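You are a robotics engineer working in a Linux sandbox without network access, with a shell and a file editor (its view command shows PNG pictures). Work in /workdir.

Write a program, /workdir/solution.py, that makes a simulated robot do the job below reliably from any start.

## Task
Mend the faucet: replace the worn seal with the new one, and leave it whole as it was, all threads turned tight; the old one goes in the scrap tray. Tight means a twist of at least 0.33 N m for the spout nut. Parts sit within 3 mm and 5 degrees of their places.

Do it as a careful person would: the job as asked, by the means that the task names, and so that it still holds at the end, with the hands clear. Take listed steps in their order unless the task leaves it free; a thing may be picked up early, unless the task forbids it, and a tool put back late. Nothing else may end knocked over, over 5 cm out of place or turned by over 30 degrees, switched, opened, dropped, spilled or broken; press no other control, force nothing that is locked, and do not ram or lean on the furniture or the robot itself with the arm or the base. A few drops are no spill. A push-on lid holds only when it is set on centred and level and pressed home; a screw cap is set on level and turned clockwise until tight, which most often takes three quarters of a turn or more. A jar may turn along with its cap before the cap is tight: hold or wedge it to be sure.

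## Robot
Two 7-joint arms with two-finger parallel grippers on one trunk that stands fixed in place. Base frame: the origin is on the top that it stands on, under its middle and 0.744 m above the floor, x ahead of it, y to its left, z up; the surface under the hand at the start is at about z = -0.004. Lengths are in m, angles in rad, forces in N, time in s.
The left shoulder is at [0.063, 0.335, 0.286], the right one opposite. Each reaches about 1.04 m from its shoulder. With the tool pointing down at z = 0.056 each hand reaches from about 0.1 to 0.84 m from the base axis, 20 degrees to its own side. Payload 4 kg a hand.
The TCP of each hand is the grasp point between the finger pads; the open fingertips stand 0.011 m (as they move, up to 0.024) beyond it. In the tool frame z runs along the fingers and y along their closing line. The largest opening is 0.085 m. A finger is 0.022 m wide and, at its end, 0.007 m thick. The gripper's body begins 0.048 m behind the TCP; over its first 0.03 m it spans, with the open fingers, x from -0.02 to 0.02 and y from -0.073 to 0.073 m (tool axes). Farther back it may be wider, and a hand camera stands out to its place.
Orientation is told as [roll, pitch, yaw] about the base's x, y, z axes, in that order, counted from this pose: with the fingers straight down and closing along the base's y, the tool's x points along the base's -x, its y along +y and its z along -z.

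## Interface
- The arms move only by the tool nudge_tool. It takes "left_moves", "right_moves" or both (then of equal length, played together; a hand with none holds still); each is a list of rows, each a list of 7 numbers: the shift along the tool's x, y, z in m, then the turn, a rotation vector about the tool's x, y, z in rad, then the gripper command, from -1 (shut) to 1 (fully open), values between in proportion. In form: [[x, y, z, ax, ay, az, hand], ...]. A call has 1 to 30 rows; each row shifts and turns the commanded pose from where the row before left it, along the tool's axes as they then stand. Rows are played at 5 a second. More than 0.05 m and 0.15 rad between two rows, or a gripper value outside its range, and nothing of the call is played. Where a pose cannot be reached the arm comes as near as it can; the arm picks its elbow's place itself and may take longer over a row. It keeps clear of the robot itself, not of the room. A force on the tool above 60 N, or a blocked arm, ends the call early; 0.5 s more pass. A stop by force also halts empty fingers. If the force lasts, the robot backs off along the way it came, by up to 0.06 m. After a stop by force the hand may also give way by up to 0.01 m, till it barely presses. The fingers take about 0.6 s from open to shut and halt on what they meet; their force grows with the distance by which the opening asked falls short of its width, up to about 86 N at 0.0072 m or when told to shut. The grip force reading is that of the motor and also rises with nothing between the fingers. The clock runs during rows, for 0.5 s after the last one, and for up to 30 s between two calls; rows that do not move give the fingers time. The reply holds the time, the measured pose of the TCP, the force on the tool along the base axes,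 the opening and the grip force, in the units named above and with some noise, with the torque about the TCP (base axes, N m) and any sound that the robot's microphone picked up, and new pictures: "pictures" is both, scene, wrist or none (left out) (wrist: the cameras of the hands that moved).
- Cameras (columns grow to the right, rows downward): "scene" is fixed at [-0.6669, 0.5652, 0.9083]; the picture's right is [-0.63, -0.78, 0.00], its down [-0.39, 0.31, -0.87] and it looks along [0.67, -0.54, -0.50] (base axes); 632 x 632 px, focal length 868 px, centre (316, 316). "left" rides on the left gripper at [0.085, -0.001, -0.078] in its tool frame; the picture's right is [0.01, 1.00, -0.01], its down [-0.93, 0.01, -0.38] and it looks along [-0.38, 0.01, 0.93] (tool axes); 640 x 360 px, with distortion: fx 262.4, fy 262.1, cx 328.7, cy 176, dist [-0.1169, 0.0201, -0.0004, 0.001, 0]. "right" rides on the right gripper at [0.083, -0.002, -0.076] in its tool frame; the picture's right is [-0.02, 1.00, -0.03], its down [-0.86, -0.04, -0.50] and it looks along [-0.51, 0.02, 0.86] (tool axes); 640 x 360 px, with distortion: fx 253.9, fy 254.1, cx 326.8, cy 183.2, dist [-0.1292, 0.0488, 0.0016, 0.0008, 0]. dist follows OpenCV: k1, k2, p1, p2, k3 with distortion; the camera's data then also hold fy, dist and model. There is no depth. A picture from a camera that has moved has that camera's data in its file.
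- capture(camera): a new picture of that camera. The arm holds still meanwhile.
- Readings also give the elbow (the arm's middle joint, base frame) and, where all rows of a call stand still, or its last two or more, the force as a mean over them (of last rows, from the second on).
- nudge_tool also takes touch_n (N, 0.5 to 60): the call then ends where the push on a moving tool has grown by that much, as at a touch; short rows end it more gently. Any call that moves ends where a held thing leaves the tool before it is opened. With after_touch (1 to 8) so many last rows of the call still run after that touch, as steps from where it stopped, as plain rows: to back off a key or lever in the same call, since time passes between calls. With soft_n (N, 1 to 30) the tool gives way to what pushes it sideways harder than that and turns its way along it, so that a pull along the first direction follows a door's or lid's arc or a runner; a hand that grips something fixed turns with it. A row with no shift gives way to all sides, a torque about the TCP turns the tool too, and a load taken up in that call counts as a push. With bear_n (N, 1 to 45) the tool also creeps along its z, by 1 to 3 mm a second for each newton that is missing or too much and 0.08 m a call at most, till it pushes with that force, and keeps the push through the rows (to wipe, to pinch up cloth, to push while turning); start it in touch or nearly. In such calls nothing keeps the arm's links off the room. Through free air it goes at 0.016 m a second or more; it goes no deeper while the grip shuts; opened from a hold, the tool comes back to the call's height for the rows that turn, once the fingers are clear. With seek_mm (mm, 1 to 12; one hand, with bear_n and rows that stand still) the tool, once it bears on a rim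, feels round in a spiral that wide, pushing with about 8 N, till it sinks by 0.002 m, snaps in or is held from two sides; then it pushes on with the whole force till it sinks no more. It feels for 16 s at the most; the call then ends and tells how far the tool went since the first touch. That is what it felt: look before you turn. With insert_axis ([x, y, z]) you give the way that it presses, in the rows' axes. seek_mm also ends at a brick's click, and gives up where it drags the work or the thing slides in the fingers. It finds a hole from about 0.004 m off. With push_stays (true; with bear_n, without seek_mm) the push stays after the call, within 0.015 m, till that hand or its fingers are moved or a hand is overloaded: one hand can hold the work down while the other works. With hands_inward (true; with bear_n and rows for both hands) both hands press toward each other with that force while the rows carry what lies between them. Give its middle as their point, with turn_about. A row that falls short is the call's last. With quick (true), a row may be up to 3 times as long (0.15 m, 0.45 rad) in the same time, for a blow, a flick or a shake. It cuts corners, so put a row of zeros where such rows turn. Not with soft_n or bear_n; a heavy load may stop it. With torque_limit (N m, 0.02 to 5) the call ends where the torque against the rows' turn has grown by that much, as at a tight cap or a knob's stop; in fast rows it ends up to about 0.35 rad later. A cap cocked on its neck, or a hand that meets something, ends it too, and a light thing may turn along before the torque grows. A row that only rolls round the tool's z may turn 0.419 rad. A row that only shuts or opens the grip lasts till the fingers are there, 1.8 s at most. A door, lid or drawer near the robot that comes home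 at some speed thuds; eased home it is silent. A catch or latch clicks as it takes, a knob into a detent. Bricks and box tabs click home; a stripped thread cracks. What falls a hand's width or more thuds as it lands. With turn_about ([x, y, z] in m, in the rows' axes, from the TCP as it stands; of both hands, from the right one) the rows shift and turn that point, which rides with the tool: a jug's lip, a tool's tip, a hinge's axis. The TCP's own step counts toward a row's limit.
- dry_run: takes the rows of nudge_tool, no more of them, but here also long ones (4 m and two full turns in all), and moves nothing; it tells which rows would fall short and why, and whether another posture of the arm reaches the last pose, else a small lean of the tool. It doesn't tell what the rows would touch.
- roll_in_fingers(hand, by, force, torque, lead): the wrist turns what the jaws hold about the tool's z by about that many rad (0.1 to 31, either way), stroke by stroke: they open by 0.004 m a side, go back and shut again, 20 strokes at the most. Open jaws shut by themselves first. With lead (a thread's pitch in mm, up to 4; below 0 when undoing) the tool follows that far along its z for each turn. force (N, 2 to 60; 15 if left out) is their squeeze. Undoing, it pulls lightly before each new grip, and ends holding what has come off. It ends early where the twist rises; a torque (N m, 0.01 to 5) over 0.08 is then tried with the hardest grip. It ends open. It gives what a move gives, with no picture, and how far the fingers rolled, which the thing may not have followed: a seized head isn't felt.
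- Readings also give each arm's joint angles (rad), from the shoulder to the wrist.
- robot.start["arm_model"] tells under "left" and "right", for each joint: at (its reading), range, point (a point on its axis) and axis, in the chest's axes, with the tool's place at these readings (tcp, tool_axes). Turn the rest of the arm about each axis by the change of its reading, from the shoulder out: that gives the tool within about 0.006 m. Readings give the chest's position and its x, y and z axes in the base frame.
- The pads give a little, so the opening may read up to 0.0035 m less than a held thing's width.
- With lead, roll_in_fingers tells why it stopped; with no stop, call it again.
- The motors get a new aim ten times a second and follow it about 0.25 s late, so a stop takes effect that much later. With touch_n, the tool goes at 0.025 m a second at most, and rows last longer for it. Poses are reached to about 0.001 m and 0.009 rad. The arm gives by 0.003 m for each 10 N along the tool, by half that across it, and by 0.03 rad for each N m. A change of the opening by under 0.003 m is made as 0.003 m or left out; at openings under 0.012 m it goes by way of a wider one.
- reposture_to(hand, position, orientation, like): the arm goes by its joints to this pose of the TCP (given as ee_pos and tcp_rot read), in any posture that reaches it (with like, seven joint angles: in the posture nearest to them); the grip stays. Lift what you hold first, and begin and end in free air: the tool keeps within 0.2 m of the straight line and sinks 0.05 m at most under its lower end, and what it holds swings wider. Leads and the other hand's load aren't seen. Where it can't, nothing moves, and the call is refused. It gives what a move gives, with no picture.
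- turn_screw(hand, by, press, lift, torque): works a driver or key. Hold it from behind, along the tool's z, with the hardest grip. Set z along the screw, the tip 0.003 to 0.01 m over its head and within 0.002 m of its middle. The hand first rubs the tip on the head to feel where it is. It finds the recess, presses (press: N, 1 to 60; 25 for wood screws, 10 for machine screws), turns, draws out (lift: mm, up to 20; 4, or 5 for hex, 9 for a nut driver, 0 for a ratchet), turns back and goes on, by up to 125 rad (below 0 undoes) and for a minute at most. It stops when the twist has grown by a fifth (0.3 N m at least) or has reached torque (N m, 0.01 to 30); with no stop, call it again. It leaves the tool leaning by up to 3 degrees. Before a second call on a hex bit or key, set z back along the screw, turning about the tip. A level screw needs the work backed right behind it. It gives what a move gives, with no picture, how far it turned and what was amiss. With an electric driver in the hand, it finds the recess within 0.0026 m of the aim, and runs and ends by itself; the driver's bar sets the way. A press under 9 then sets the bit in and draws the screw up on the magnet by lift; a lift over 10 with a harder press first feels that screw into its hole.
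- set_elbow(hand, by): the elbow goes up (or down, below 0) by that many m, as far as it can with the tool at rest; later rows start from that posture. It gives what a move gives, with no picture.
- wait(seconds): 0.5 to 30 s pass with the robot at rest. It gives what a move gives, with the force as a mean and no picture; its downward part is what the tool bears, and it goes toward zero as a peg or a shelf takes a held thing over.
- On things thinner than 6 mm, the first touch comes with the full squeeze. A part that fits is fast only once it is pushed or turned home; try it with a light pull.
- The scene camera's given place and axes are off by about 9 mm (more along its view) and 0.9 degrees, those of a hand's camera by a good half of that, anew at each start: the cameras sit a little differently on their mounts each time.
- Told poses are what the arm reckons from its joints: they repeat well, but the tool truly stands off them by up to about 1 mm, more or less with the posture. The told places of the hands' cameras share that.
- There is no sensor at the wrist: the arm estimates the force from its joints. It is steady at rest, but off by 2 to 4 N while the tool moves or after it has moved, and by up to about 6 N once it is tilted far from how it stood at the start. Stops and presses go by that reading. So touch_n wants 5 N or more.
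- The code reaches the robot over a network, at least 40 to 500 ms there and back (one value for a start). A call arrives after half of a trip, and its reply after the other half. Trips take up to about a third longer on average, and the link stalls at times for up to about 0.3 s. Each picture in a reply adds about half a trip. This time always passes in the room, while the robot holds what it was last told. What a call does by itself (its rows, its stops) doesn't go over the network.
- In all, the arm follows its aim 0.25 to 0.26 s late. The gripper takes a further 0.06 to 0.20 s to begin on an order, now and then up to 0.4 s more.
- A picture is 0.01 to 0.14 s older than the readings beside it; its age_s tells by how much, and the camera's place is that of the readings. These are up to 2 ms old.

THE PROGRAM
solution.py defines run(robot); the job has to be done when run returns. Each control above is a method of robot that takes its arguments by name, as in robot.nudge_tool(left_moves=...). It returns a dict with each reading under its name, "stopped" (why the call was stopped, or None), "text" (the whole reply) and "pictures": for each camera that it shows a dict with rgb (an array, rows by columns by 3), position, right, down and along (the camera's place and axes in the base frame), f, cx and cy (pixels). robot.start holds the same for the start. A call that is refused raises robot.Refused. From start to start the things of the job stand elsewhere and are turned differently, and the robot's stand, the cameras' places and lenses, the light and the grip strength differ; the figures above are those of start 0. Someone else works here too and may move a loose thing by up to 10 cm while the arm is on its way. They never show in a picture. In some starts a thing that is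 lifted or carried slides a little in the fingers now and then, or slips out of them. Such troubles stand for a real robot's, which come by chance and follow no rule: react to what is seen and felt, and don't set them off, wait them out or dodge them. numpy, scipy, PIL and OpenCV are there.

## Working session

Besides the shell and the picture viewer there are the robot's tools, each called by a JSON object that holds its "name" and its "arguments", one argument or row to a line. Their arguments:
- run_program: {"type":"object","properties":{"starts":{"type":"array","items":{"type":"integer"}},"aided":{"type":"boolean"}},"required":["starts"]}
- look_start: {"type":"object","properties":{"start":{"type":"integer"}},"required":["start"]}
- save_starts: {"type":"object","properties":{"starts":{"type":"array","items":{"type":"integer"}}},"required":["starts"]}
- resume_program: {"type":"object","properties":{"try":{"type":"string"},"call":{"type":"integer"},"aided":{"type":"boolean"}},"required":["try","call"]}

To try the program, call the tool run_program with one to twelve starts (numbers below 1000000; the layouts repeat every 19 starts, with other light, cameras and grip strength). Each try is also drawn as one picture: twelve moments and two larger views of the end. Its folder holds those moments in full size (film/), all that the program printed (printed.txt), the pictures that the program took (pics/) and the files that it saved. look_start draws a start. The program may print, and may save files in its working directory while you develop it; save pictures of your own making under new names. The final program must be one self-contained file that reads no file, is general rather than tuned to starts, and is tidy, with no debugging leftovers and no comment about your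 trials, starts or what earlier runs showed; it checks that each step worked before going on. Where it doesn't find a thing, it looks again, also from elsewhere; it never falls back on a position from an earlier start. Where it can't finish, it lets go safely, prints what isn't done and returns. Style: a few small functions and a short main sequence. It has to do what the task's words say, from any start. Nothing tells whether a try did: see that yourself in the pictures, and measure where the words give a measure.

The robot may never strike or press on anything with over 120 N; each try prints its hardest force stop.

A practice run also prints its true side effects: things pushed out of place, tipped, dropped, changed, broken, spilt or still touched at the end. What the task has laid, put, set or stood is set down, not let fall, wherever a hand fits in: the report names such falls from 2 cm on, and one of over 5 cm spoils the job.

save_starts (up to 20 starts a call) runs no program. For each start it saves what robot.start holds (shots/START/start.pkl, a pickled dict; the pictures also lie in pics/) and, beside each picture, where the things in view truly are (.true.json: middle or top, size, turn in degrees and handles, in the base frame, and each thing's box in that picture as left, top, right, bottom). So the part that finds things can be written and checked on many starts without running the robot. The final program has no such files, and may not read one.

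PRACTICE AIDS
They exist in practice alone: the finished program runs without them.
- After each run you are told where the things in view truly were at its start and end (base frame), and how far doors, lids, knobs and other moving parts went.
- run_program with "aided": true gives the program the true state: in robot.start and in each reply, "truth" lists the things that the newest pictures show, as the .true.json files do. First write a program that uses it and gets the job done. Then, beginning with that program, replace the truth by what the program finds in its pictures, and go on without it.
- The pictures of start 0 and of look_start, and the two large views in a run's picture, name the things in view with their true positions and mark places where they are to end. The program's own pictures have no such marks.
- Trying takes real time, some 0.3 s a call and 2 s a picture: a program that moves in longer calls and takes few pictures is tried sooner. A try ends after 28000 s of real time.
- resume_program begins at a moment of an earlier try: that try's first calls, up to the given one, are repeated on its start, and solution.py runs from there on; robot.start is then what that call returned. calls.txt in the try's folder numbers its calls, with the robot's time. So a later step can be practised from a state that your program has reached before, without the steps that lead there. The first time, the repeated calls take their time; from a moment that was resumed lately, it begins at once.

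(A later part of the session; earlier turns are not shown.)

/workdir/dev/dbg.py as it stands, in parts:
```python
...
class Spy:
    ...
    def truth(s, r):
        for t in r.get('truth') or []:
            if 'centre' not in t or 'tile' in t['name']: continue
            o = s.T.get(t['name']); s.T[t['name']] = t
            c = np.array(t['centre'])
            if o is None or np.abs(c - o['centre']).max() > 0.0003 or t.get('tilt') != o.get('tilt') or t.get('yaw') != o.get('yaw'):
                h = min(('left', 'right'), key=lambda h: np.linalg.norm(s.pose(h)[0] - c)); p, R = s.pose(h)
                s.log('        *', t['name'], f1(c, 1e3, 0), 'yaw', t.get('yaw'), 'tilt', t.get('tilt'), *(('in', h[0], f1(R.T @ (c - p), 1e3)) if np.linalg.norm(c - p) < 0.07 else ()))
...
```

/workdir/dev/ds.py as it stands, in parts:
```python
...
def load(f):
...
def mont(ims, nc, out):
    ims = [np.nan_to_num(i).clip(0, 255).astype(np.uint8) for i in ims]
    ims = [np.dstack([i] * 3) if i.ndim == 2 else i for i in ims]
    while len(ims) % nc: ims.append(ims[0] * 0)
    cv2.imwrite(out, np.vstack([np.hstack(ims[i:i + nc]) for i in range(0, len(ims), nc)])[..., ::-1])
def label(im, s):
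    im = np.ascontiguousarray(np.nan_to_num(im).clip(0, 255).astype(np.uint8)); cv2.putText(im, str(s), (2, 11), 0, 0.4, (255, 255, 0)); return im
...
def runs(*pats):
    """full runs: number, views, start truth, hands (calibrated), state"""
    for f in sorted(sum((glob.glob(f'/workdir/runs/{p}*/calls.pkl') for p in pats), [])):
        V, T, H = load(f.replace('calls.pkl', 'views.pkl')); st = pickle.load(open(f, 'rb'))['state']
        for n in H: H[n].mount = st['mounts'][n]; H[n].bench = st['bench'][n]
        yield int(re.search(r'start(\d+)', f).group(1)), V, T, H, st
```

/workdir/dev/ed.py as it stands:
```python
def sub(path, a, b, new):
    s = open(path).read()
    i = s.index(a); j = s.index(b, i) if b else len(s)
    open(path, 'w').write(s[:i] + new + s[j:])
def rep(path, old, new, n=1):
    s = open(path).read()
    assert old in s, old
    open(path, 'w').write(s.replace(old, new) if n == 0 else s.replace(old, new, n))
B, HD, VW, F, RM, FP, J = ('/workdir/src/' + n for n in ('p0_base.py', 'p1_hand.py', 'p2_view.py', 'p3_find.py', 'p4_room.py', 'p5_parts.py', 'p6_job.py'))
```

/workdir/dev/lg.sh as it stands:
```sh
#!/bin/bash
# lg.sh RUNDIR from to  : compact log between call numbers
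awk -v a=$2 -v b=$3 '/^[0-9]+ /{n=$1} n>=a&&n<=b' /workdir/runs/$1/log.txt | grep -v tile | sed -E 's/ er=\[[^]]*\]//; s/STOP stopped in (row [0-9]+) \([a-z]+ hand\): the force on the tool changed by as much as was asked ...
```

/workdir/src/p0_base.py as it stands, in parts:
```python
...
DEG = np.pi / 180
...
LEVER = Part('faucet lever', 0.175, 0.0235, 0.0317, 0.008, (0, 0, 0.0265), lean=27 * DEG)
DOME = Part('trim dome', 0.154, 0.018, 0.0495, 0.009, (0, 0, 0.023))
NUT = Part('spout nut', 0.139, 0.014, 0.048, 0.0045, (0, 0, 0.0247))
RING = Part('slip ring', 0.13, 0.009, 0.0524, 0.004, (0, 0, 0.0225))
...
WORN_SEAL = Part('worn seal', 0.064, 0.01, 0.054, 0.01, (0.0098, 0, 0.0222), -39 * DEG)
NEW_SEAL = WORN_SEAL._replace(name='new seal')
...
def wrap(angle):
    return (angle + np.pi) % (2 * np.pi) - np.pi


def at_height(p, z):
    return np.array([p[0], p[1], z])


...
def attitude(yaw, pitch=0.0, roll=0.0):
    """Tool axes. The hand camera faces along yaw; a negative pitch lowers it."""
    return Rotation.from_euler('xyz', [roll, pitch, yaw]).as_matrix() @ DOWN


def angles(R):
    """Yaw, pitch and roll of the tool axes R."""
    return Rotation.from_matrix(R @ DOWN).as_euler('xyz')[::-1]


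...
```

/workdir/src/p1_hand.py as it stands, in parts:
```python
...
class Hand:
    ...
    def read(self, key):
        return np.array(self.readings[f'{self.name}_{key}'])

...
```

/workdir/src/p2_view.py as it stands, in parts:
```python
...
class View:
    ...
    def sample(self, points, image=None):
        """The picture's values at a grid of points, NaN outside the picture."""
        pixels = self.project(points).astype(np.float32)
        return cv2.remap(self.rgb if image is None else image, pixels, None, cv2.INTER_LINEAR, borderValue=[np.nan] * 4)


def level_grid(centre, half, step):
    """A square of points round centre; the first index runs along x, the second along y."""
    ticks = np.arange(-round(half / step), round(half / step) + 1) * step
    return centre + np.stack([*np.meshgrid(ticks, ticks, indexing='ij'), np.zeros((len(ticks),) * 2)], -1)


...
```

{"name": "run_program", "arguments": {
  "starts": [115,116,117,118,119,120,121,126,128,129,130,132],
  "aided": true
}}

```text
start 115: the program ran to its end; ended at 110 s after 37 calls; force stops 1, the hardest at 76 N; side effects: faucet lever is still touched; picture: runs/025_start115/film.png
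truly, at the start (base frame, m): new seal middle [0.441, 0.056, 0.001], turned -137.0 degrees; spout middle [0.374, 0.148, 0.102], turned 33.0 degrees; slip ring middle [0.316, 0.11, 0.124], turned -131.0 degrees; spout nut middle [0.315, 0.11, 0.136], turned -57.0 degrees; trim dome middle [0.315, 0.11, 0.151], turned -132.0 degrees; faucet lever middle [0.339, 0.088, 0.181], turned -132.0 degrees; worn seal middle [0.315, 0.11, 0.062], turned -132.0 degrees; scrap tray top [0.241, -0.111, 0.0], turned -146.0 degrees; leaflet middle [0.49, -0.11, 0.135], turned -131.0 degrees; scrap tray middle [0.241, -0.111, 0.009], turned -146.0 degrees
truly, at the end (base frame, m): new seal middle [0.441, 0.056, 0.001], turned -137.0 degrees; spout middle [0.374, 0.148, 0.102], turned 33.0 degrees; slip ring middle [0.316, 0.11, 0.124], turned -131.0 degrees; spout nut middle [0.315, 0.11, 0.136], turned -57.0 degrees; trim dome middle [0.315, 0.11, 0.151], turned -132.0 degrees; faucet lever middle [0.339, 0.088, 0.181], turned -132.0 degrees; worn seal middle [0.315, 0.11, 0.062], turned -132.0 degrees; scrap tray top [0.241, -0.111, 0.0], turned -146.0 degrees; leaflet middle [0.49, -0.11, 0.135], turned -131.0 degrees; scrap tray middle [0.241, -0.111, 0.009], turned -146.0 degrees; yellow triangle tile middle [0.489, 0.408, 0.002], turned 103.0 degrees; white diamond tile middle [0.662, 0.347, 0.002], turned -89.0 degrees; white diamond tile middle [0.631, 0.438, 0.002], turned -137.0 degrees
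Not done: stopped in row 16 (right hand): the force on the tool passed its limit at 76 N (the readings are from after the stop); the commanded pose is now the measured one
t=110.0 lever 0/0d dome 0 nut 0 ring 0 spout 0/0d seal 150

start 116: the program ran to its end; ended at 134 s after 58 calls; force stops 0; side effects: none; picture: runs/025_start116/film.png
truly, at the start (base frame, m): new seal middle [0.514, -0.367, 0.0], turned 151.0 degrees; spout middle [0.325, 0.054, 0.107], turned 70.0 degrees; slip ring middle [0.3, -0.014, 0.127], turned -95.0 degrees; spout nut middle [0.3, -0.014, 0.139], turned -95.0 degrees; trim dome middle [0.3, -0.014, 0.156], turned -95.0 degrees; faucet lever middle [0.333, -0.017, 0.187], turned -95.0 degrees; worn seal middle [0.3, -0.014, 0.064], turned -95.0 degrees; leaflet middle [0.52, -0.089, 0.13], turned -93.0 degrees
truly, at the end (base frame, m): new seal middle [0.514, -0.367, 0.0], turned 151.0 degrees; spout middle [0.325, 0.054, 0.107], turned 70.0 degrees; slip ring middle [0.3, -0.014, 0.127], turned -95.0 degrees; spout nut middle [0.3, -0.014, 0.139], turned -95.0 degrees; trim dome middle [0.144, 0.091, 0.005], turned 107.0 degrees; faucet lever middle [0.37, 0.258, 0.006], turned 60.0 degrees; worn seal middle [0.3, -0.014, 0.064], turned -95.0 degrees; scrap tray top [0.129, -0.191, 0.0], turned -86.0 degrees
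Not done: stopped in row 26 (right hand): the held thing left the tool; the commanded pose is now the measured one
t=134.4 lever 331/-25d dome 241 nut 0 ring 0 spout 0/0d seal 418

start 117: the program ran to its end; ended at 382 s after 167 calls; force stops 0; side effects: faucet spout is still touched; picture: runs/025_start117/film.png
truly, at the start (base frame, m): new seal middle [0.174, -0.251, -0.002], turned 78.0 degrees; spout middle [0.379, 0.225, 0.103], turned 61.0 degrees; slip ring middle [0.344, 0.163, 0.123], turned -104.0 degrees; spout nut middle [0.344, 0.163, 0.134], turned -104.0 degrees; trim dome middle [0.344, 0.163, 0.151], turned -104.0 degrees; faucet lever middle [0.376, 0.155, 0.182], turned -104.0 degrees; worn seal middle [0.344, 0.163, 0.06], turned -104.0 degrees; scrap tray top [0.32, -0.035, -0.003], turned -11.0 degrees; leaflet middle [0.555, 0.008, 0.13], turned -96.0 degrees
truly, at the end (base frame, m): new seal middle [0.174, -0.251, -0.002], turned 78.0 degrees; spout middle [0.36, 0.482, 0.433], turned -90.0 degrees; slip ring middle [0.441, -0.298, -0.003], turned -35.0 degrees; spout nut middle [0.219, 0.28, 0.0], turned 85.0 degrees; trim dome middle [0.189, 0.191, 0.002], turned 15.0 degrees; faucet lever middle [0.197, 0.04, 0.003], turned -91.0 degrees; worn seal middle [0.344, 0.163, 0.06], turned -93.0 degrees; scrap tray top [0.32, -0.035, -0.003], turned -11.0 degrees; scrap tray middle [0.32, -0.035, 0.006], turned -11.0 degrees; leaflet middle [0.555, 0.008, 0.13], turned -96.0 degrees; tall mug middle [0.634, 0.435, 0.063], turned 11.0 degrees; yellow triangle tile middle [0.338, 0.569, -0.001], turned 71.0 degrees; white diamond tile middle [0.465, 0.555, -0.001], turned -120.0 degrees; white diamond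 tile middle [0.543, 0.531, -0.001], turned -63.0 degrees
Not done: stopped in row 6 (right hand): the held thing left the tool; the commanded pose is now the measured one
t=381.5 lever 278/13d dome 217 nut 217 ring 488 spout 419/29d seal 452

start 118: the program ran to its end; ended at 427 s after 189 calls; force stops 0; side effects: faucet spout is still touched; picture: runs/025_start118/film.png
truly, at the start (base frame, m): new seal middle [0.005, -0.085, -0.003], turned 62.0 degrees; spout middle [0.294, -0.101, 0.097], turned 66.0 degrees; slip ring middle [0.266, -0.163, 0.117], turned -99.0 degrees; spout nut middle [0.266, -0.163, 0.128], turned -99.0 degrees; trim dome middle [0.266, -0.163, 0.144], turned -99.0 degrees; faucet lever middle [0.297, -0.168, 0.174], turned -99.0 degrees; worn seal middle [0.266, -0.163, 0.057], turned -99.0 degrees; scrap tray top [0.264, -0.306, -0.004], turned 88.0 degrees; leaflet middle [0.521, -0.244, 0.118], turned -105.0 degrees; can of iced tea middle [0.452, 0.103, 0.047], turned -59.0 degrees; tall mug middle [0.155, -0.584, 0.062], turned 96.0 degrees; jar of oregano middle [0.579, 0.088, 0.04], turned 76.0 degrees; scrap tray middle [0.264, -0.306, 0.004], turned 88.0 degrees
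truly, at the end (base frame, m): new seal middle [0.069, -0.189, -0.003], turned 173.0 degrees; spout middle [0.359, 0.483, 0.434], turned -90.0 degrees; slip ring middle [0.339, 0.079, -0.004], turned 73.0 degrees; spout nut middle [0.21, 0.22, -0.002], turned 42.0 degrees; trim dome middle [0.379, -0.53, 0.0], turned -80.0 degrees; faucet lever middle [0.126, 0.154, 0.002], turned -100.0 degrees; worn seal middle [0.266, -0.161, 0.131], turned -95.0 degrees; scrap tray top [0.264, -0.306, -0.004], turned 88.0 degrees; scrap tray middle [0.264, -0.306, 0.004], turned 88.0 degrees; leaflet middle [0.521, -0.244, 0.118], turned -105.0 degrees; can of iced tea middle [0.452, 0.103, 0.047], turned -59.0 degrees; yellow triangle tile middle [0.278, 0.157, -0.002], turned 118.0 degrees; jar of oregano middle [0.579, 0.088, 0.04], turned 76.0 degrees
Not done: stopped in row 13 (right hand): the held thing left the tool; the commanded pose is now the measured one
t=426.9 lever 403/-1d dome 410 nut 408 ring 280 spout 677/24d seal 208

start 119: the program ran to its end; ended at 762 s after 408 calls; force stops 0; side effects: none; picture: runs/025_start119/film.png
truly, at the start (base frame, m): spout middle [0.325, 0.176, 0.098], turned 85.0 degrees; slip ring middle [0.319, 0.106, 0.12], turned -79.0 degrees; spout nut middle [0.319, 0.106, 0.132], turned 52.0 degrees; trim dome middle [0.319, 0.106, 0.147], turned -80.0 degrees; faucet lever middle [0.35, 0.112, 0.177], turned -80.0 degrees; worn seal middle [0.319, 0.106, 0.058], turned -80.0 degrees; scrap tray top [0.356, -0.032, -0.005], turned 12.0 degrees; leaflet middle [0.573, 0.051, 0.124], turned -79.0 degrees; can of iced tea middle [0.29, -0.221, 0.047], turned -24.0 degrees; scrap tray middle [0.356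, -0.032, 0.004], turned 12.0 degrees; box of waffle mix middle [0.469, 0.441, 0.087], turned -123.0 degrees
truly, at the end (base frame, m): new seal middle [0.319, 0.106, 0.057], turned 54.0 degrees; spout middle [0.324, 0.175, 0.099], turned 85.0 degrees; slip ring middle [0.318, 0.105, 0.119], turned -86.0 degrees; spout nut middle [0.319, 0.106, 0.13], turned -78.0 degrees; trim dome middle [0.319, 0.106, 0.147], turned -81.0 degrees; faucet lever middle [0.35, 0.114, 0.177], turned -76.0 degrees; worn seal middle [0.356, -0.032, 0.0], turned 61.0 degrees; scrap tray top [0.356, -0.032, -0.005], turned 12.0 degrees; box of waffle mix middle [0.469, 0.441, 0.087], turned -123.0 degrees
t=762.0 lever 2/4d dome 0 nut 2 ring 2 spout 2/0d seal 1

start 120: the program ran to its end; ended at 728 s after 406 calls; force stops 0; side effects: none; picture: runs/025_start120/film.png
truly, at the start (base frame, m): new seal middle [0.2, -0.573, -0.003], turned -34.0 degrees; spout middle [0.323, -0.047, 0.104], turned 67.0 degrees; slip ring middle [0.294, -0.115, 0.128], turned -98.0 degrees; spout nut middle [0.294, -0.115, 0.14], turned -43.0 degrees; trim dome middle [0.294, -0.115, 0.156], turned -98.0 degrees; faucet lever middle [0.327, -0.12, 0.188], turned -98.0 degrees; worn seal middle [0.293, -0.116, 0.062], turned -98.0 degrees; scrap tray top [0.156, -0.144, -0.004], turned -105.0 degrees; leaflet middle [0.526, -0.219, 0.129], turned -90.0 degrees; cream cleanser middle [0.272, -0.312, 0.1], turned -154.0 degrees; joist hanger middle [0.576, 0.211, 0.042], turned 156.0 degrees
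truly, at the end (base frame, m): new seal middle [0.293, -0.115, 0.062], turned 25.0 degrees; spout middle [0.323, -0.048, 0.106], turned 66.0 degrees; slip ring middle [0.293, -0.116, 0.127], turned -101.0 degrees; spout nut middle [0.294, -0.115, 0.138], turned -79.0 degrees; trim dome middle [0.294, -0.115, 0.156], turned -98.0 degrees; faucet lever middle [0.327, -0.12, 0.188], turned -98.0 degrees; worn seal middle [0.155, -0.144, 0.001], turned -138.0 degrees; cream cleanser middle [0.272, -0.312, 0.1], turned -154.0 degrees
t=727.6 lever 0/0d dome 0 nut 2 ring 2 spout 2/-1d seal 1

start 121: the program ran to its end; ended at 964 s after 420 calls; force stops 0; side effects: none; picture: runs/025_start121/film.png
truly, at the start (base frame, m): new seal middle [0.093, 0.008, 0.003], turned -12.0 degrees; spout middle [0.387, 0.062, 0.109], turned 60.0 degrees; slip ring middle [0.352, -0.001, 0.132], turned -105.0 degrees; spout nut middle [0.351, -0.001, 0.144], turned 15.0 degrees; trim dome middle [0.351, -0.001, 0.16], turned -105.0 degrees; faucet lever middle [0.383, -0.01, 0.191], turned -105.0 degrees; worn seal middle [0.351, -0.001, 0.067], turned -105.0 degrees; scrap tray top [0.184, -0.038, 0.003], turned 85.0 degrees; leaflet middle [0.552, -0.168, 0.137], turned -114.0 degrees
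truly, at the end (base frame, m): new seal middle [0.351, 0.0, 0.067], turned 68.0 degrees; spout middle [0.387, 0.061, 0.11], turned 60.0 degrees; slip ring middle [0.35, -0.002, 0.131], turned -115.0 degrees; spout nut middle [0.351, -0.001, 0.142], turned 78.0 degrees; trim dome middle [0.351, -0.001, 0.161], turned -115.0 degrees; faucet lever middle [0.383, -0.009, 0.191], turned -104.0 degrees; worn seal middle [0.201, -0.033, 0.007], turned -129.0 degrees; scrap tray top [0.188, -0.035, 0.003], turned 84.0 degrees; white diamond tile middle [0.328, 0.526, 0.004], turned -61.0 degrees; white diamond tile middle [0.415, 0.452, 0.004], turned -101.0 degrees
t=963.9 lever 1/1d dome 1 nut 2 ring 2 spout 1/0d seal 1

start 126: the program ran to its end; ended at 56 s after 21 calls; force stops 0; side effects: none; picture: runs/025_start126/film.png
truly, at the start (base frame, m): new seal middle [0.232, -0.209, -0.003], turned -138.0 degrees; spout middle [0.282, 0.29, 0.098], turned 89.0 degrees; slip ring middle [0.28, 0.221, 0.118], turned -76.0 degrees; spout nut middle [0.28, 0.221, 0.128], turned -76.0 degrees; trim dome middle [0.28, 0.221, 0.145], turned -76.0 degrees; faucet lever middle [0.31, 0.228, 0.175], turned -76.0 degrees; worn seal middle [0.28, 0.221, 0.057], turned -76.0 degrees; scrap tray top [0.418, 0.056, -0.004], turned -85.0 degrees; tall mug middle [0.432, -0.27, 0.062], turned 131.0 degrees; leaflet middle [0.613, 0.068, 0.133], turned -74.0 degrees; scrap tray middle [0.418, 0.056, 0.005], turned -85.0 degrees
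truly, at the end (base frame, m): new seal middle [0.232, -0.209, -0.003], turned -138.0 degrees; spout middle [0.282, 0.29, 0.098], turned 89.0 degrees; slip ring middle [0.28, 0.221, 0.118], turned -76.0 degrees; spout nut middle [0.28, 0.221, 0.128], turned -76.0 degrees; trim dome middle [0.28, 0.221, 0.145], turned -76.0 degrees; faucet lever middle [0.31, 0.228, 0.175], turned -76.0 degrees; worn seal middle [0.28, 0.221, 0.057], turned -76.0 degrees; scrap tray top [0.418, 0.056, -0.004], turned -85.0 degrees; scrap tray middle [0.418, 0.056, 0.005], turned -85.0 degrees; yellow triangle tile middle [0.08, 0.561, -0.002], turned 53.0 degrees
Not done: right hand out of reach, approached as far as the arm can
t=56.4 lever 0/0d dome 0 nut 0 ring 0 spout 0/0d seal 437

start 128: the program ran to its end; ended at 362 s after 162 calls; force stops 0; side effects: faucet seal old is still touched; faucet spout is still touched; picture: runs/025_start128/film.png
truly, at the start (base frame, m): new seal middle [0.34, -0.105, 0.002], turned 166.0 degrees; spout middle [0.311, 0.21, 0.111], turned 70.0 degrees; slip ring middle [0.285, 0.14, 0.132], turned -95.0 degrees; spout nut middle [0.285, 0.14, 0.144], turned -95.0 degrees; trim dome middle [0.285, 0.14, 0.162], turned -95.0 degrees; faucet lever middle [0.318, 0.137, 0.193], turned -95.0 degrees; worn seal middle [0.285, 0.14, 0.067], turned -95.0 degrees; scrap tray top [0.12, 0.103, 0.001], turned -17.0 degrees; leaflet middle [0.535, -0.113, 0.122], turned -91.0 degrees; tall mug middle [0.517, 0.387, 0.067], turned 172.0 degrees; cream cleanser middle [0.31, -0.358, 0.105], turned -160.0 degrees; white diamond tile middle [0.428, 0.548, 0.003], turned -82.0 degrees
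truly, at the end (base frame, m): new seal middle [0.34, -0.105, 0.002], turned 166.0 degrees; spout middle [0.359, 0.478, 0.436], turned -90.0 degrees; slip ring middle [0.411, 0.131, 0.002], turned -103.0 degrees; spout nut middle [0.139, 0.22, 0.004], turned 91.0 degrees; trim dome middle [0.37, -0.2, 0.006], turned -16.0 degrees; faucet lever middle [0.466, 0.2, 0.008], turned 120.0 degrees; worn seal middle [0.285, 0.14, 0.067], turned -94.0 degrees; scrap tray top [0.12, 0.103, 0.001], turned -17.0 degrees; scrap tray middle [0.12, 0.103, 0.009], turned -17.0 degrees; tall mug middle [0.517, 0.387, 0.067], turned 172.0 degrees; leaflet middle [0.535, -0.113, 0.122], turned -91.0 degrees; yellow triangle tile middle [0.265, 0.504, 0.003], turned 126.0 degrees; white diamond tile middle [0.428, 0.548, 0.003], turned -82.0 degrees
Not done: stopped in row 2 (right hand): the held thing left the tool; the commanded pose is now the measured one
t=361.6 lever 245/35d dome 384 nut 218 ring 181 spout 424/20d seal 259

start 129: the program ran to its end; ended at 116 s after 43 calls; force stops 0; side effects: faucet seal is still touched; picture: runs/025_start129/film.png
truly, at the start (base frame, m): new seal middle [0.185, -0.253, 0.002], turned 132.0 degrees; spout middle [0.325, -0.075, 0.11], turned 75.0 degrees; slip ring middle [0.307, -0.147, 0.131], turned -90.0 degrees; spout nut middle [0.307, -0.147, 0.143], turned -90.0 degrees; trim dome middle [0.307, -0.147, 0.161], turned -90.0 degrees; faucet lever middle [0.34, -0.147, 0.192], turned -90.0 degrees; worn seal middle [0.307, -0.147, 0.066], turned -90.0 degrees; scrap tray top [0.375, -0.365, 0.001], turned -82.0 degrees; can of peach halves middle [0.353, -0.576, 0.052], turned -53.0 degrees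; leaflet middle [0.579, -0.256, 0.12], turned -92.0 degrees; scrap tray middle [0.375, -0.365, 0.009], turned -82.0 degrees
truly, at the end (base frame, m): new seal middle [0.185, -0.253, 0.002], turned 131.0 degrees; spout middle [0.325, -0.075, 0.11], turned 75.0 degrees; slip ring middle [0.307, -0.147, 0.131], turned -90.0 degrees; spout nut middle [0.307, -0.147, 0.143], turned -90.0 degrees; trim dome middle [0.307, -0.147, 0.161], turned -90.0 degrees; faucet lever middle [0.34, -0.147, 0.192], turned -90.0 degrees; worn seal middle [0.307, -0.147, 0.066], turned -90.0 degrees; scrap tray top [0.375, -0.365, 0.001], turned -82.0 degrees; scrap tray middle [0.375, -0.365, 0.009], turned -82.0 degrees; can of peach halves middle [0.353, -0.576, 0.052], turned -53.0 degrees; leaflet middle [0.579, -0.256, 0.12], turned -92.0 degrees
Not done: the new seal is not in the fingers
t=116.2 lever 0/0d dome 0 nut 0 ring 0 spout 0/0d seal 174

start 130: the program ran to its end; ended at 791 s after 393 calls; force stops 0; side effects: none; picture: runs/025_start130/film.png
truly, at the start (base frame, m): new seal middle [0.683, 0.169, 0.005], turned 17.0 degrees; spout middle [0.588, -0.082, 0.112], turned -19.0 degrees; slip ring middle [0.519, -0.059, 0.133], turned 176.0 degrees; spout nut middle [0.519, -0.059, 0.144], turned 176.0 degrees; trim dome middle [0.519, -0.059, 0.161], turned 176.0 degrees; faucet lever middle [0.517, -0.092, 0.193], turned 176.0 degrees; worn seal middle [0.519, -0.059, 0.068], turned 176.0 degrees; scrap tray top [0.301, -0.136, 0.004], turned 173.0 degrees; laundry detergent middle [0.368, 0.079, 0.143], turned -55.0 degrees; leaflet middle [0.403, -0.334, 0.125], turned 173.0 degrees
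truly, at the end (base frame, m): new seal middle [0.52, -0.059, 0.068], turned -11.0 degrees; spout middle [0.589, -0.08, 0.112], turned -17.0 degrees; slip ring middle [0.518, -0.058, 0.133], turned 175.0 degrees; spout nut middle [0.519, -0.059, 0.144], turned -19.0 degrees; trim dome middle [0.519, -0.059, 0.161], turned 95.0 degrees; faucet lever middle [0.518, -0.092, 0.193], turned 177.0 degrees; worn seal middle [0.299, -0.133, 0.009], turned 53.0 degrees; scrap tray top [0.301, -0.135, 0.004], turned 173.0 degrees; leaflet middle [0.403, -0.334, 0.125], turned 173.0 degrees
t=791.1 lever 1/1d dome 0 nut 0 ring 1 spout 2/2d seal 1

start 132: the program ran to its end; ended at 108 s after 44 calls; force stops 0; side effects: faucet seal is still touched; picture: runs/025_start132/film.png
truly, at the start (base frame, m): new seal middle [0.187, 0.139, -0.003], turned -95.0 degrees; spout middle [0.309, 0.07, 0.097], turned 60.0 degrees; slip ring middle [0.275, 0.01, 0.119], turned -105.0 degrees; spout nut middle [0.275, 0.01, 0.13], turned -142.0 degrees; trim dome middle [0.275, 0.01, 0.145], turned -105.0 degrees; faucet lever middle [0.305, 0.002, 0.175], turned -105.0 degrees; worn seal middle [0.274, 0.009, 0.057], turned -105.0 degrees; scrap tray top [0.226, -0.131, -0.004], turned 74.0 degrees; leaflet middle [0.447, -0.148, 0.118], turned -102.0 degrees; scrap tray middle [0.226, -0.131, 0.005], turned 74.0 degrees; can of peach halves middle [0.397, -0.493, 0.047], turned -63.0 degrees
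truly, at the end (base frame, m): new seal middle [0.187, 0.139, -0.003], turned -92.0 degrees; spout middle [0.309, 0.07, 0.097], turned 60.0 degrees; slip ring middle [0.275, 0.01, 0.119], turned -105.0 degrees; spout nut middle [0.275, 0.01, 0.13], turned -142.0 degrees; trim dome middle [0.275, 0.01, 0.145], turned -105.0 degrees; faucet lever middle [0.305, 0.002, 0.175], turned -105.0 degrees; worn seal middle [0.274, 0.009, 0.057], turned -105.0 degrees; scrap tray top [0.226, -0.131, -0.004], turned 74.0 degrees; yellow triangle tile middle [0.311, 0.32, -0.002], turned 112.0 degrees; scrap tray middle [0.226, -0.131, 0.005], turned 74.0 degrees; white diamond tile middle [0.237, 0.474, -0.002], turned -166.0 degrees; white diamond tile middle [0.325, 0.478, -0.002], turned -95.0 degrees; white diamond tile middle [0.406, 0.445, -0.002], turned -110.0 degrees; leaflet middle [0.447, -0.148, 0.118], turned -102.0 degrees
Not done: the new seal is not in the fingers
t=108.3 lever 0/0d dome 0 nut 0 ring 0 spout 0/0d seal 168
```

```bash
cd /workdir && sed -i 's#s/ er=\\\[\[^\]\]\*\\\]//;#s/ er=\\[[^]]*\\]//; s/ t=[0-9.]+//; s/STOP stopped in (row [0-9]+) \\([a-z]+ hand\\): the held thing[^{]*/LEFT \\1 /;#' dev/lg.sh && cat dev/lg.sh | tail -1 | cut -c1-260; for a in "115 29 37" "116 54 58" "126 17 21" "129 38 43" "132 40 44"; do set -- $a; echo "== $1"; dev/lg.sh 025_start$1 $2 $3 300 | grep -v ^state; done
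```

```text
awk -v a=$2 -v b=$3 '/^[0-9]+ /{n=$1} n>=a&&n<=b' /workdir/runs/$1/log.txt | grep -v tile | sed -E 's/ er=\[[^]]*\]//; s/ t=[0-9.]+//; s/STOP stopped in (row [0-9]+) \([a-z]+ hand\): the held thing[^{]*/LEFT \1 /; s/STOP stopped in (row [0-9]+) \([a-z]+ hand\)
== 115

29 find_faucet/circle/look pic 13
 roomiest [200 210 55] [-90 0 0] margin 0.041 ease 0.73
30 map_bench/travel:spout r p=[200 210.4 55.2] a=[-90 -0 -0] e=[-0 0.4 0.2] F=[0 -0 -2] Tz=-0.01 g=20.1/20 ff=0.1 q=[1 1 -0.6 1.4 0.6 1 -0.2]
31 map_bench/sink:spout r p=[200.7 210.2 20.6] a=[-90 -0 -0] e=[0.7 0.1 20.6] F=[2 -2 -0] Tz=0.08 g=20.1/20 ff=0.1 TOUCH
32 locate/look:seal pic 14
33 lay_out_seal/travel r p=[404 -363.5 439.3] a=[113 -0 -1] e=[-1 0.5 -0.3] F=[-1 -0 -0] Tz=-0.08 g=20.1/20 ff=0 q=[-0.2 0.1 -0.1 1.4 -0 1.7 -1.1]
34 lay_out_seal/travel r p=[359.5 -480.5 450.2] a=[90 10 0] e=[-0.5 -0.5 0.2] F=[1 -1 -0] Tz=-0.05 g=20.1/20 ff=0 q=[-0.3 0 0.1 1.4 0.2 1.7 -1.2]
35 lay_out_seal/pick_up/jaws:seal r p=[359.7 -480.2 449.8] a=[90 10 -0] e=[-0.2 -0.1 -0.3] F=[1 -1 0] Tz=-0.06 g=85.2/85 ff=0
 roomiest [438 56 20] [0 -19 0] margin -0.006 ease 0.31
36 lay_out_seal/pick_up/travel:seal r p=[393.8 -35.3 383.6] a=[-49 -0 -0] e=[0.3 0.4 -1.0] F=[-1 -2 -0] Tz=0.02 g=85.2/85 ff=0.1 q=[0.3 0.4 -0.8 1.2 0.3 1.6 1.3]
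37 lay_out_seal/pick_up/travel:seal r p=[432.2 62 114.7] a=[0 -19 2] e=[-5.7 6 35.2] F=[2 -2 2] Tz=0.09 g=85.2/85 ff=0 q=[0.5 0.7 -0.7 1.7 1 0.8 1.5] STOP stopped in row 16 (right hand): the force on the tool passed its limit at 76 N (the readings are from after the stop); the commanded pose is now 

== 116

54 pull_off/grip/jaws:dome r p=[300.8 -13.6 169.7] a=[10 0 -0] e=[0.9 0 0.1] F=[-0 -3 1] Tz=0.05 g=47.2/39.8 ff=38.7
55 pull_off/lift_off/line:dome r p=[300.2 -13.9 193.5] a=[10 0 -0] e=[0.2 -0.3 -0.1] F=[-0 -1 1] Tz=-0.04 g=47.2/39.8 ff=38.6 {'heard': 'pop'} * trim dome [300 -14 180] yaw -95 tilt 0 in r [0.2 -0.1 13.5]
56 pull_off/lift_off/line:dome r p=[300.6 -13 220.0] a=[10 0 -0] e=[0.5 0.7 0.0] F=[1 -1 1] Tz=0.02 g=47.2/39.8 ff=38.8 * trim dome [300 -13 206] yaw -95 tilt 0 in r [0.6 0.1 14.0]
57 pull_off/lift_off/grip/jaws:dome r p=[300.5 -13.2 219.5] a=[10 0 -0] e=[0.3 0.3 -0.5] F=[1 -0 1] Tz=0.04 g=47.2/39.8 ff=39.2
 roomiest [130 90 18] [-170 0 0] margin 0.033 ease 0.35
58 lay_aside/travel:dome r p=[145.6 84.4 369.9] a=[-156 0 0] e=[15.6 -5.6 79.2] F=[1 -3 2] Tz=0.00 g=40.4/39.8 ff=0.1 q=[1 0.3 -0.5 1.3 0.2 1.5 -1.1] LEFT row 26 {'heard': 'thud'} * trim dome [144 91 6] yaw 106 tilt 2

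== 126

17 find_faucet/travel r p=[360.5 -479.6 450.3] a=[90 10 -0] e=[0.5 0.4 0.3] F=[-1 0 1] Tz=0.06 g=20.3/20 ff=0 q=[0.1 0 0.4 1.4 0.2 1.7 -1.2]
18 find_faucet/circle/travel r p=[194.3 233.7 337.0] a=[118 0 0] e=[-0.4 0.5 0.3] F=[-0 -1 -1] Tz=0.07 g=20.3/20 ff=0.1 q=[1.4 0.7 0 0.8 -0 1.7 -2.4]
19 find_faucet/circle/travel r p=[195 232.8 269.2] a=[118 0 0] e=[0.3 -0.4 -0.9] F=[-0 -1 1] Tz=-0.02 g=20.3/20 ff=0.2 q=[1.4 0.7 0 1 -0 1.5 -2.4]
20 find_faucet/circle/look pic 8
21 find_faucet/circle/travel r p=[220.8 253.3 298.6] a=[159 20 0] e=[-9.4 -28.3 -8.4] F=[0 -1 -0] Tz=0.08 g=20.3/20 ff=0.1 q=[1.5 0.8 0 0.7 0.3 1.7 -1.8] {'right hand out of reach, approached as far as the arm can': 'row 9 (row 9: the arm would meet the other arm; short by 0.014 m and 0.105 rad)'}

== 129

38 lay_out_seal/pick_up/locate/look:seal pic 15
39 lay_out_seal/pick_up/straddle/jaws:seal l p=[181.6 -254.1 81.5] a=[180 -0 0] e=[-2.3 -0.8 2.3] F=[-1 1 -0] Tz=0.00 g=74.5/74.5 ff=0.1
40 lay_out_seal/pick_up/straddle/line:seal l p=[183 -254.1 45.7] a=[180 -0 0] e=[-2 -1.1 2.3] F=[0 2 1] Tz=0.07 g=74.5/74.5 ff=0.1
41 lay_out_seal/pick_up/straddle/line:seal l p=[184 -252.8 27.4] a=[180 -0 0] e=[-1 0.2 1.0] F=[0 0 1] Tz=0.03 g=74.5/74.5 ff=0.2
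42 lay_out_seal/pick_up/straddle/sink:seal l p=[184 -253.2 19.4] a=[180 -0 0] e=[-0.7 -0.3 1.0] F=[0 1 1] Tz=0.08 g=74.5/74.5 ff=0
43 lay_out_seal/pick_up/grip/jaws:seal l p=[184 -253.5 20.4] a=[180 -0 0] e=[-0.7 -0.6 2.0] F=[0 1 3] Tz=-0.02 g=45.1/44.5 ff=4.6 * new seal [185 -253 2] yaw 131 tilt 0 in l [1.1 -0.5 18.4]

== 132

40 lay_out_seal/pick_up/straddle/jaws:seal r p=[186.4 138.4 75.0] a=[-100 -0 -0] e=[-0.5 -0.5 0.1] F=[0 -1 0] Tz=-0.01 g=71.3/70.7 ff=0.1
41 lay_out_seal/pick_up/straddle/line:seal r p=[186.3 138.4 39.7] a=[-100 -0 -0] e=[-0.7 -0.6 -0.2] F=[-1 -1 1] Tz=0.07 g=71.3/70.7 ff=0
42 lay_out_seal/pick_up/straddle/line:seal r p=[186.8 138.8 22.6] a=[-100 -0 -0] e=[-0.2 -0.2 -0.3] F=[0 0 1] Tz=0.02 g=71.3/70.7 ff=0
43 lay_out_seal/pick_up/straddle/sink:seal r p=[187.1 139 14.8] a=[-100 -0 -0] e=[0.2 0.1 -0.1] F=[0 1 1] Tz=0.07 g=71.3/70.7 ff=0.1
44 lay_out_seal/pick_up/grip/jaws:seal r p=[187.1 138.9 15.1] a=[-100 -0 -0] e=[0.2 -0 0.2] F=[0 0 1] Tz=0.06 g=39.1/40.7 ff=5.4 * new seal [187 139 -3] yaw -92 tilt 0 in r [0.2 -0.1 18.1]
```

```bash
cd /workdir && for a in "117 162 167" "118 185 189" "128 158 162"; do set -- $a; echo "== $1"; dev/lg.sh 025_start$1 $2 $3 300 | sed -E "s/^state.*'scale': np.float64.([0-9.]{5}).*/scale \1/"; done; python3 - <<'EOF'
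import pickle
for n in 116, 117, 118, 128:
    c = pickle.load(open(f'/workdir/runs/025_start{n}/calls.pkl', 'rb'))
    print(n, c['calls'][-1]['reply'].get('heard'), c['T0']['worn seal']['size'], c['T0']['faucet lever']['foot_top_z'], c['T0']['leaflet']['foot_top_z'])
EOF
```

```text
== 117

162 pull_off/cradle/jaws:seal r p=[338.3 160.9 77.2] a=[10 -39 0] e=[-0.1 -0.9 -0.4] F=[0 -2 -1] Tz=0.23 g=49.6/48.9 ff=5 * worn seal [344 163 60] yaw -102 tilt 0 in r [6.2 1 17.1]
163 pull_off/cradle/jaws:seal r p=[338.3 161 77.1] a=[10 -39 0] e=[-0.1 -0.8 -0.5] F=[0 -1 -1] Tz=0.12 g=56.3/55.9 ff=0 * worn seal [344 163 60] yaw -103 tilt 0 in r [6.1 0.9 17.0]
164 pull_off/cradle/jaws:seal r p=[338.6 160.9 77.9] a=[10 -39 0] e=[0.2 -0.9 0.3] F=[1 -1 -2] Tz=0.16 g=49.6/48.5 ff=6 * worn seal [344 163 60] yaw -101 tilt 0 in r [6.9 1.1 17.5]
165 pull_off/cradle/jaws:seal r p=[338.5 160.9 77.9] a=[10 -39 0] e=[0.1 -0.9 0.3] F=[1 -1 -2] Tz=0.14 g=56.3/55.9 ff=0 * worn seal [344 163 60] yaw -102 tilt 0 in r [6.8 1.1 17.5]
166 pull_off/cradle/jaws:seal r p=[338.5 160.8 77.8] a=[10 -39 0] e=[0.1 -1 0.2] F=[0 -2 -2] Tz=0.12 g=49.3/48 ff=17.4 * worn seal [344 163 60] yaw -100 tilt 0 in r [6.8 1.2 17.5]
167 pull_off/lift_off/line:seal r p=[338.4 161.6 100.0] a=[10 -39 0] e=[-0 -0.2 -1.5] F=[0 -1 -3] Tz=0.05 g=43.2/48 ff=0.2 LEFT row 6 * worn seal [344 163 60] yaw -93 tilt 0 in r [20.6 0.3 34.7]
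scale 0.970

== 118

185 pull_off/cradle/jaws:seal r p=[265.9 -156.3 75.3] a=[-90 -39 -0] e=[-0.1 0 0.4] F=[0 -2 1] Tz=-0.08 g=57.2/46.8 ff=1.1 * worn seal [266 -163 57] yaw -99 tilt 0 in r [6.3 0.2 18.4]
186 pull_off/cradle/jaws:seal r p=[265.9 -156.3 75.3] a=[-90 -39 -0] e=[-0.1 0 0.4] F=[0 -2 1] Tz=-0.08 g=53.9/53.8 ff=0
187 pull_off/cradle/jaws:seal r p=[265.8 -156.3 75.4] a=[-89 -39 -0] e=[-0.2 0 0.5] F=[0 -2 1] Tz=-0.10 g=47.3/40.6 ff=36.7
188 pull_off/lift_off/line:seal r p=[265.7 -157 100.3] a=[-90 -39 -1] e=[-0.3 -0.7 1.4] F=[-3 -4 -20] Tz=-0.28 g=47.3/40.6 ff=28.3 * worn seal [265 -164 82] yaw -99 tilt 0 in r [6.1 -0.6 18.6]
189 pull_off/lift_off/line:seal r p=[265.8 -155.9 181.4] a=[-90 -39 -0] e=[-0.1 0.6 -25.0] F=[-2 -2 -0] Tz=-0.13 g=40.7/40.6 ff=0 LEFT row 13 * worn seal [266 -161 131] yaw -95 tilt 23 in r [27.6 0.3 42.5]
scale 0.929

== 128

158 pull_off/straddle/sink:seal r p=[279.6 141.3 83.9] a=[-10 -39 -0] e=[0.2 -0.1 -0.3] F=[-1 1 -1] Tz=-0.27 g=72.3/72.4 ff=0
159 pull_off/cradle/jaws:seal r p=[279.6 141.1 84.0] a=[-10 -39 -0] e=[0.2 -0.3 -0.2] F=[-1 0 -1] Tz=-0.26 g=51.5/50.8 ff=6
160 pull_off/cradle/jaws:seal r p=[279.6 141.1 83.9] a=[-10 -39 -0] e=[0.2 -0.3 -0.3] F=[-1 1 -1] Tz=-0.28 g=58.4/57.8 ff=0.1
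161 pull_off/cradle/jaws:seal r p=[279.6 141 84.1] a=[-10 -39 -0] e=[0.2 -0.4 -0.1] F=[-1 1 -2] Tz=-0.31 g=51.2/50.3 ff=78.7
162 pull_off/lift_off/line:seal r p=[279.5 141.2 89.0] a=[-10 -39 -0] e=[0.2 -0.2 -19.3] F=[-3 -2 -3] Tz=-0.32 g=51.2/50.3 ff=7.9 LEFT row 2 * worn seal [285 140 67] yaw -94 tilt 0 in r [9.4 -0.1 20.7]
scale 1.007

116 thud [0.053, 0.053, 0.01] [0.167, 0.207] [-0.005, 0.264]
117 None [0.052, 0.052, 0.01] [0.162, 0.202] [-0.007, 0.267]
118 None [0.05, 0.05, 0.009] [0.155, 0.193] [-0.008, 0.243]
128 None [0.054, 0.054, 0.01] [0.173, 0.214] [-0.003, 0.247]
```

```bash
cd /workdir && cat > dev/events.py <<'EOF'
# events.py RUNPREFIX : in-hand slides, slips and things moved by others
exec(open('/workdir/dev/ds.py').read())
for f in sorted(sum((glob.glob(f'/workdir/runs/{p}*/calls.pkl') for p in sys.argv[1:]), [])):
    D = pickle.load(open(f, 'rb')); T = dict(D['T0']); held = {}; out = []
    for c in D['calls']:
        r = c['reply']
        P = {h: (np.array(r[h + '_ee_pos']), attitude(*np.array(r[h + '_tcp_rot'])[::-1])) for h in ('left', 'right')}
        if 'seek_mm' in c['kw']: out.append(f"{c['n']} seek")
        if r['stopped'] and 'left the tool' in r['stopped']: out.append(f"{c['n']} LEFT {c['tag'][-22:]}")
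        for t in r.get('truth') or []:
            if 'centre' not in t or 'tile' in t['name']: continue
            n = t['name']; x = np.array(t['centre']); o = T.get(n, t); T[n] = t
            h = min(P, key=lambda h: np.linalg.norm(P[h][0] - x)); rel = P[h][1].T @ (x - P[h][0])
            yaw = (t['yaw'] - angles(P[h][1])[0] / DEG + 90) % 180 - 90
            if np.linalg.norm(rel) < 0.045 and r[h + '_finger_force'] > 1 and not any(k in c['tag'] for k in ('tighten', 'turn_nut', 'new_grip', 'comes')):
                if n in held and (np.linalg.norm(rel - held[n][0]) > 0.0024) and np.linalg.norm(x - o['centre']) > 0.001:
                    out.append(f"{c['n']} slid {n.split()[-1]} {np.round((rel - held[n][0]) * 1e3).astype(int)} yaw{yaw - held[n][1]:.0f} tilt{t['tilt']} {c['tag'].split('/')[-1].split(':')[0]}")
                held[n] = rel, yaw
            else:
                if n not in held and np.linalg.norm(x - o['centre']) > 0.0045: out.append(f"{c['n']} MOVED {n} {np.round((x - o['centre']) * 1e3).astype(int)} yaw{t['yaw'] - o['yaw']:.0f} {c['tag'][-28:]} dist {np.linalg.norm(rel):.2f}")
                held.pop(n, None)
    print(f.split('/')[-2], ' | '.join(out))
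EOF
python3 dev/events.py 024 025; dev/lg.sh 025_start119 1 999 250 | grep -E ":lever" | sed -E 's/ q=\[[^]]*\]//; s/ Tz=[-0-9.]+//;s/ e=\[[^]]*\]//' | grep '\*' | cut -c1-200; dev/lg.sh 025_start121 1 999 330 | grep -A1 -E "^[0-9]+ scrap" | sed -E 's/ q=\[[^]]*\]//; s/ Tz=[-0-9.]+//;s/ e=\[[^]]*\]//' | grep -E "sink|let_go"
```

```text
024_start102 156 LEFT l_off/cradle/jaws:seal | 190 MOVED new seal [  0   1 -17] yaw0 slip_on/line dist 0.02
024_start105 
024_start95 363 slid lever [2 2 1] yaw-0 tilt2 travel
024_start96 61 MOVED trim dome [ 20  28 -58] yaw314 de/set_down/let_go/line:dome dist 0.82 | 121 MOVED spout nut [-5  0 -4] yaw-3 ide/set_down/let_go/line:nut dist 0.80 | 164 LEFT l_off/cradle/jaws:seal
025_start115 
025_start116 39 slid lever [-1  0 11] yaw0 tilt1 line | 58 LEFT lay_aside/travel:dome
025_start117 118 MOVED spout nut [0 0 5] yaw0 unscrew/comes_along dist 0.02 | 122 slid nut [ 1 -1  6] yaw-0 tilt1 travel | 136 slid ring [-1 -1 -4] yaw-1 tilt1 travel | 154 slid spout [2 0 4] yaw-0 tilt3 travel | 167 LEFT off/lift_off/line:seal
025_start118 189 LEFT off/lift_off/line:seal
025_start119 180 MOVED new seal [ -1   0 -17] yaw0 slip_on/line dist 0.02 | 398 slid lever [-1  2  2] yaw-176 tilt2 travel
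025_start120 42 slid lever [2 0 1] yaw-0 tilt0 travel
025_start121 180 MOVED worn seal [ 0  1 59] yaw0 scrap/let_go/line:seal dist 0.02 | 180 MOVED scrap tray [ 1  0 60] yaw0 scrap/let_go/line:seal dist 0.02 | 182 MOVED worn seal [ 17   6 -59] yaw-13 pick_up/jaws:seal dist 0.09 | 182 MOVED scrap tray [  3   3 -60] yaw-1 pick_up/jaws:seal dist 0.08 | 397 slid dome [-1  0 -4] yaw-0 tilt0 sink | 415 slid lever [ 1  0 -4] yaw0 tilt0 sink
025_start126 
025_start128 151 slid spout [ 2 -1  3] yaw-0 tilt3 travel | 162 LEFT off/lift_off/line:seal
025_start129 
025_start130 126 MOVED spout nut [0 0 5] yaw0 unscrew/comes_along dist 0.02 | 171 MOVED worn seal [ 0  0 23] yaw0 pull_off/lift_off/line:seal dist 0.02 | 172 MOVED worn seal [  1   0 117] yaw0 pull_off/lift_off/line:seal dist 0.02 | 388 slid lever [ 1  0 -6] yaw0 tilt0 sink
025_start132 
39 pull_off/lift_off/line:lever r p=[318.7 106.2 209.1] a=[10 0 0] F=[2 -0 -3] g=30.0/22.2 ff=87.9 {'heard': 'pop'} * faucet lever [350 112 201] yaw -80 tilt 0 in r [-31.8 0.3 8.1]
40 pull_off/lift_off/line:lever r p=[318.6 105.8 213.2] a=[10 0 0] F=[-0 1 -2] g=30.0/22.2 ff=88.2 * faucet lever [350 112 205] yaw -80 tilt 0 in r [-32 0.7 8.2]
42 lay_aside/travel:lever r p=[110.1 145.2 56.8] a=[30 27 -0] F=[-1 0 -1] g=30.0/22.2 ff=88.2 * faucet lever [132 158 35] yaw -59 tilt 27 in r [-32.5 0.1 7.9]
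43 lay_aside/sink:lever r p=[110.8 146.5 22.9] a=[30 27 -0] F=[-1 1 -0] g=30.0/22.2 ff=88.2 TOUCH * faucet lever [132 159 2] yaw -59 tilt 26 in r [-31.4 0.3 7.6]
396 pick_up/grip/jaws:lever r p=[110.3 146.6 21.7] a=[30 27 0] F=[-1 1 0] g=30.0/22.2 ff=87.8 * faucet lever [132 159 2] yaw -60 tilt 26 in r [-31.2 -0.1 6.1]
397 pick_up/line:lever r p=[110.7 146.2 61.7] a=[30 27 0] F=[0 0 0] g=30.0/22.2 ff=88.3 * faucet lever [133 159 42] yaw -60 tilt 26 in r [-31.9 -0.1 5.8]
398 press_on/lower_onto/over_faucet/travel:lever r p=[317.8 105.5 241.4] a=[10 -0 -0] F=[-1 -0 0] g=30.0/22.2 ff=87.6 * faucet lever [350 113 234] yaw -76 tilt 2 in r [-33 1.8 7.5]
399 press_on/lower_onto/line:lever r p=[318.3 105.9 217.9] a=[10 -0 -0] F=[0 -1 -0] g=30.0/22.2 ff=87 * faucet lever [350 114 210] yaw -76 tilt 2 in r [-32.6 2.4 8.1]
400 press_on/lower_onto/line:lever r p=[318.1 106.1 208.7] a=[10 -0 -0] F=[1 -0 -1] g=30.0/22.2 ff=87.4 * faucet lever [350 114 201] yaw -76 tilt 2 in r [-32.8 2.2 7.8]
402 press_on/lower_onto/sink:lever r p=[318.5 106.3 183.4] a=[10 -1 -0] F=[-0 -2 -2] g=30.0/22.2 ff=87.3 TOUCH * faucet lever [350 114 176] yaw -76 tilt 1 in r [-32.3 2.1 7.7]
403 press_on/sink:lever r p=[318.3 106.3 183.4] a=[10 -1 0] F=[-0 -3 0] g=30.0/22.2 ff=87.4 TOUCH * faucet lever [350 114 177] yaw -76 tilt 0 in r [-32.5 2 6.7]
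178 scrap/sink r p=[183.5 -41.4 32.9] a=[-100 -15 -0] F=[1 1 1] g=43.5/43.3 ff=5.8 * worn seal [183 -41 12] yaw -117 tilt 9 in r [5.8 -0.5 20.1]
179 scrap/let_go/jaws:seal r p=[183.4 -41.3 31.7] a=[-100 -15 -0] F=[1 1 -1] g=65.7/65.3 ff=0 * worn seal [184 -40 8] yaw -116 tilt 0 in r [7.6 0.4 22.5]
180 scrap/let_go/line:seal r p=[183.6 -41.3 91.6] a=[-100 -15 -0] F=[1 0 -2] g=65.7/65.3 ff=0 * worn seal [184 -39 67] yaw -116 tilt 0 in r [8.6 0 23.2] * scrap tray [185 -38 71] yaw 85 tilt 0 in r [8.7 0.8 19.0]
```

```bash
cd /workdir
cat > dev/t4.py <<'EOF'
exec(open('/workdir/dev/ds.py').read())
PARTS = dict(dome=DOME, nut=NUT, ring=RING, seal=NEW_SEAL, worn=WORN_SEAL, lever=LEVER)
rows = {k: [] for k in PARTS}
for n, V, T, H, st in runs('024', '025'):
    if st['scale'] is None: continue
    print(n, 'axis', np.round((st['foot'] - T['trim dome']['centre'])[:2] * 1e3, 1), 'phi %.1f' % (wrap(st['yaws']['faucet lever'] - (T['faucet lever']['yaw'] + 90) * DEG) / DEG), 'sig %.1f' % (wrap(st['yaws']['spout'] - T['spout']['yaw'] * DEG) / DEG), end=' | ')
    done = set()
    for v in V:
        k = 'worn' if v.tag == 'scrap/look' else v.tag.split(':')[-1]
        if k not in PARTS or k in done or not v.tag.startswith(('lay_aside', 'pick_up', 'scrap', 'lay_out')): continue
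        t = v.truth[PARTS[k].name]
        if not -0.02 < t['centre'][2] < 0.03: continue
        done.add(k)
        im = v.sample(level_grid(at_height(t['centre'], t['foot_top_z'][1]), 0.055 if k == 'lever' else 0.04, 0.001 if k == 'lever' else 0.04 / 55))
        rows[k].append(label(im, n))
ims = []
for k in rows: ims += (rows[k] + [rows[k][0] * 0] * 12)[:12]
mont(ims, 12, '/workdir/v/a.png')
EOF
python3 dev/t4.py
```

```text
102 axis [ 0.6 -0.4] phi 0.0 sig 1.5 | 105 axis [ 0.2 -0.5] phi -0.8 sig 0.3 | 95 axis [ 1.  -0.2] phi -0.5 sig -0.8 | 96 axis [ 0.1 -0.6] phi 0.0 sig 0.5 | 115 axis [ 0.6 -0.2] phi 0.0 sig 0.5 | 116 axis [0.1 0.5] phi -0.3 sig 0.5 | 117 axis [ 0.5 -0.2] phi 1.0 sig 0.5 | 118 axis [-0.1  0.3] phi -1.0 sig -0.5 | 119 axis [-0.5  0.2] phi 0.0 sig 0.8 | 120 axis [-0.9  0.1] phi -0.5 sig 0.5 | 121 axis [ 0.2 -0.2] phi 0.3 sig 1.0 | 128 axis [0.3 0.3] phi -0.8 sig -0.2 | 129 axis [-0.7  0.5] phi 0.3 sig 0.0 | 130 axis [0.3 0.7] phi -0.8 sig 0.5 | 132 axis [-0. -0.] phi 0.5 sig 0.3 | 
```

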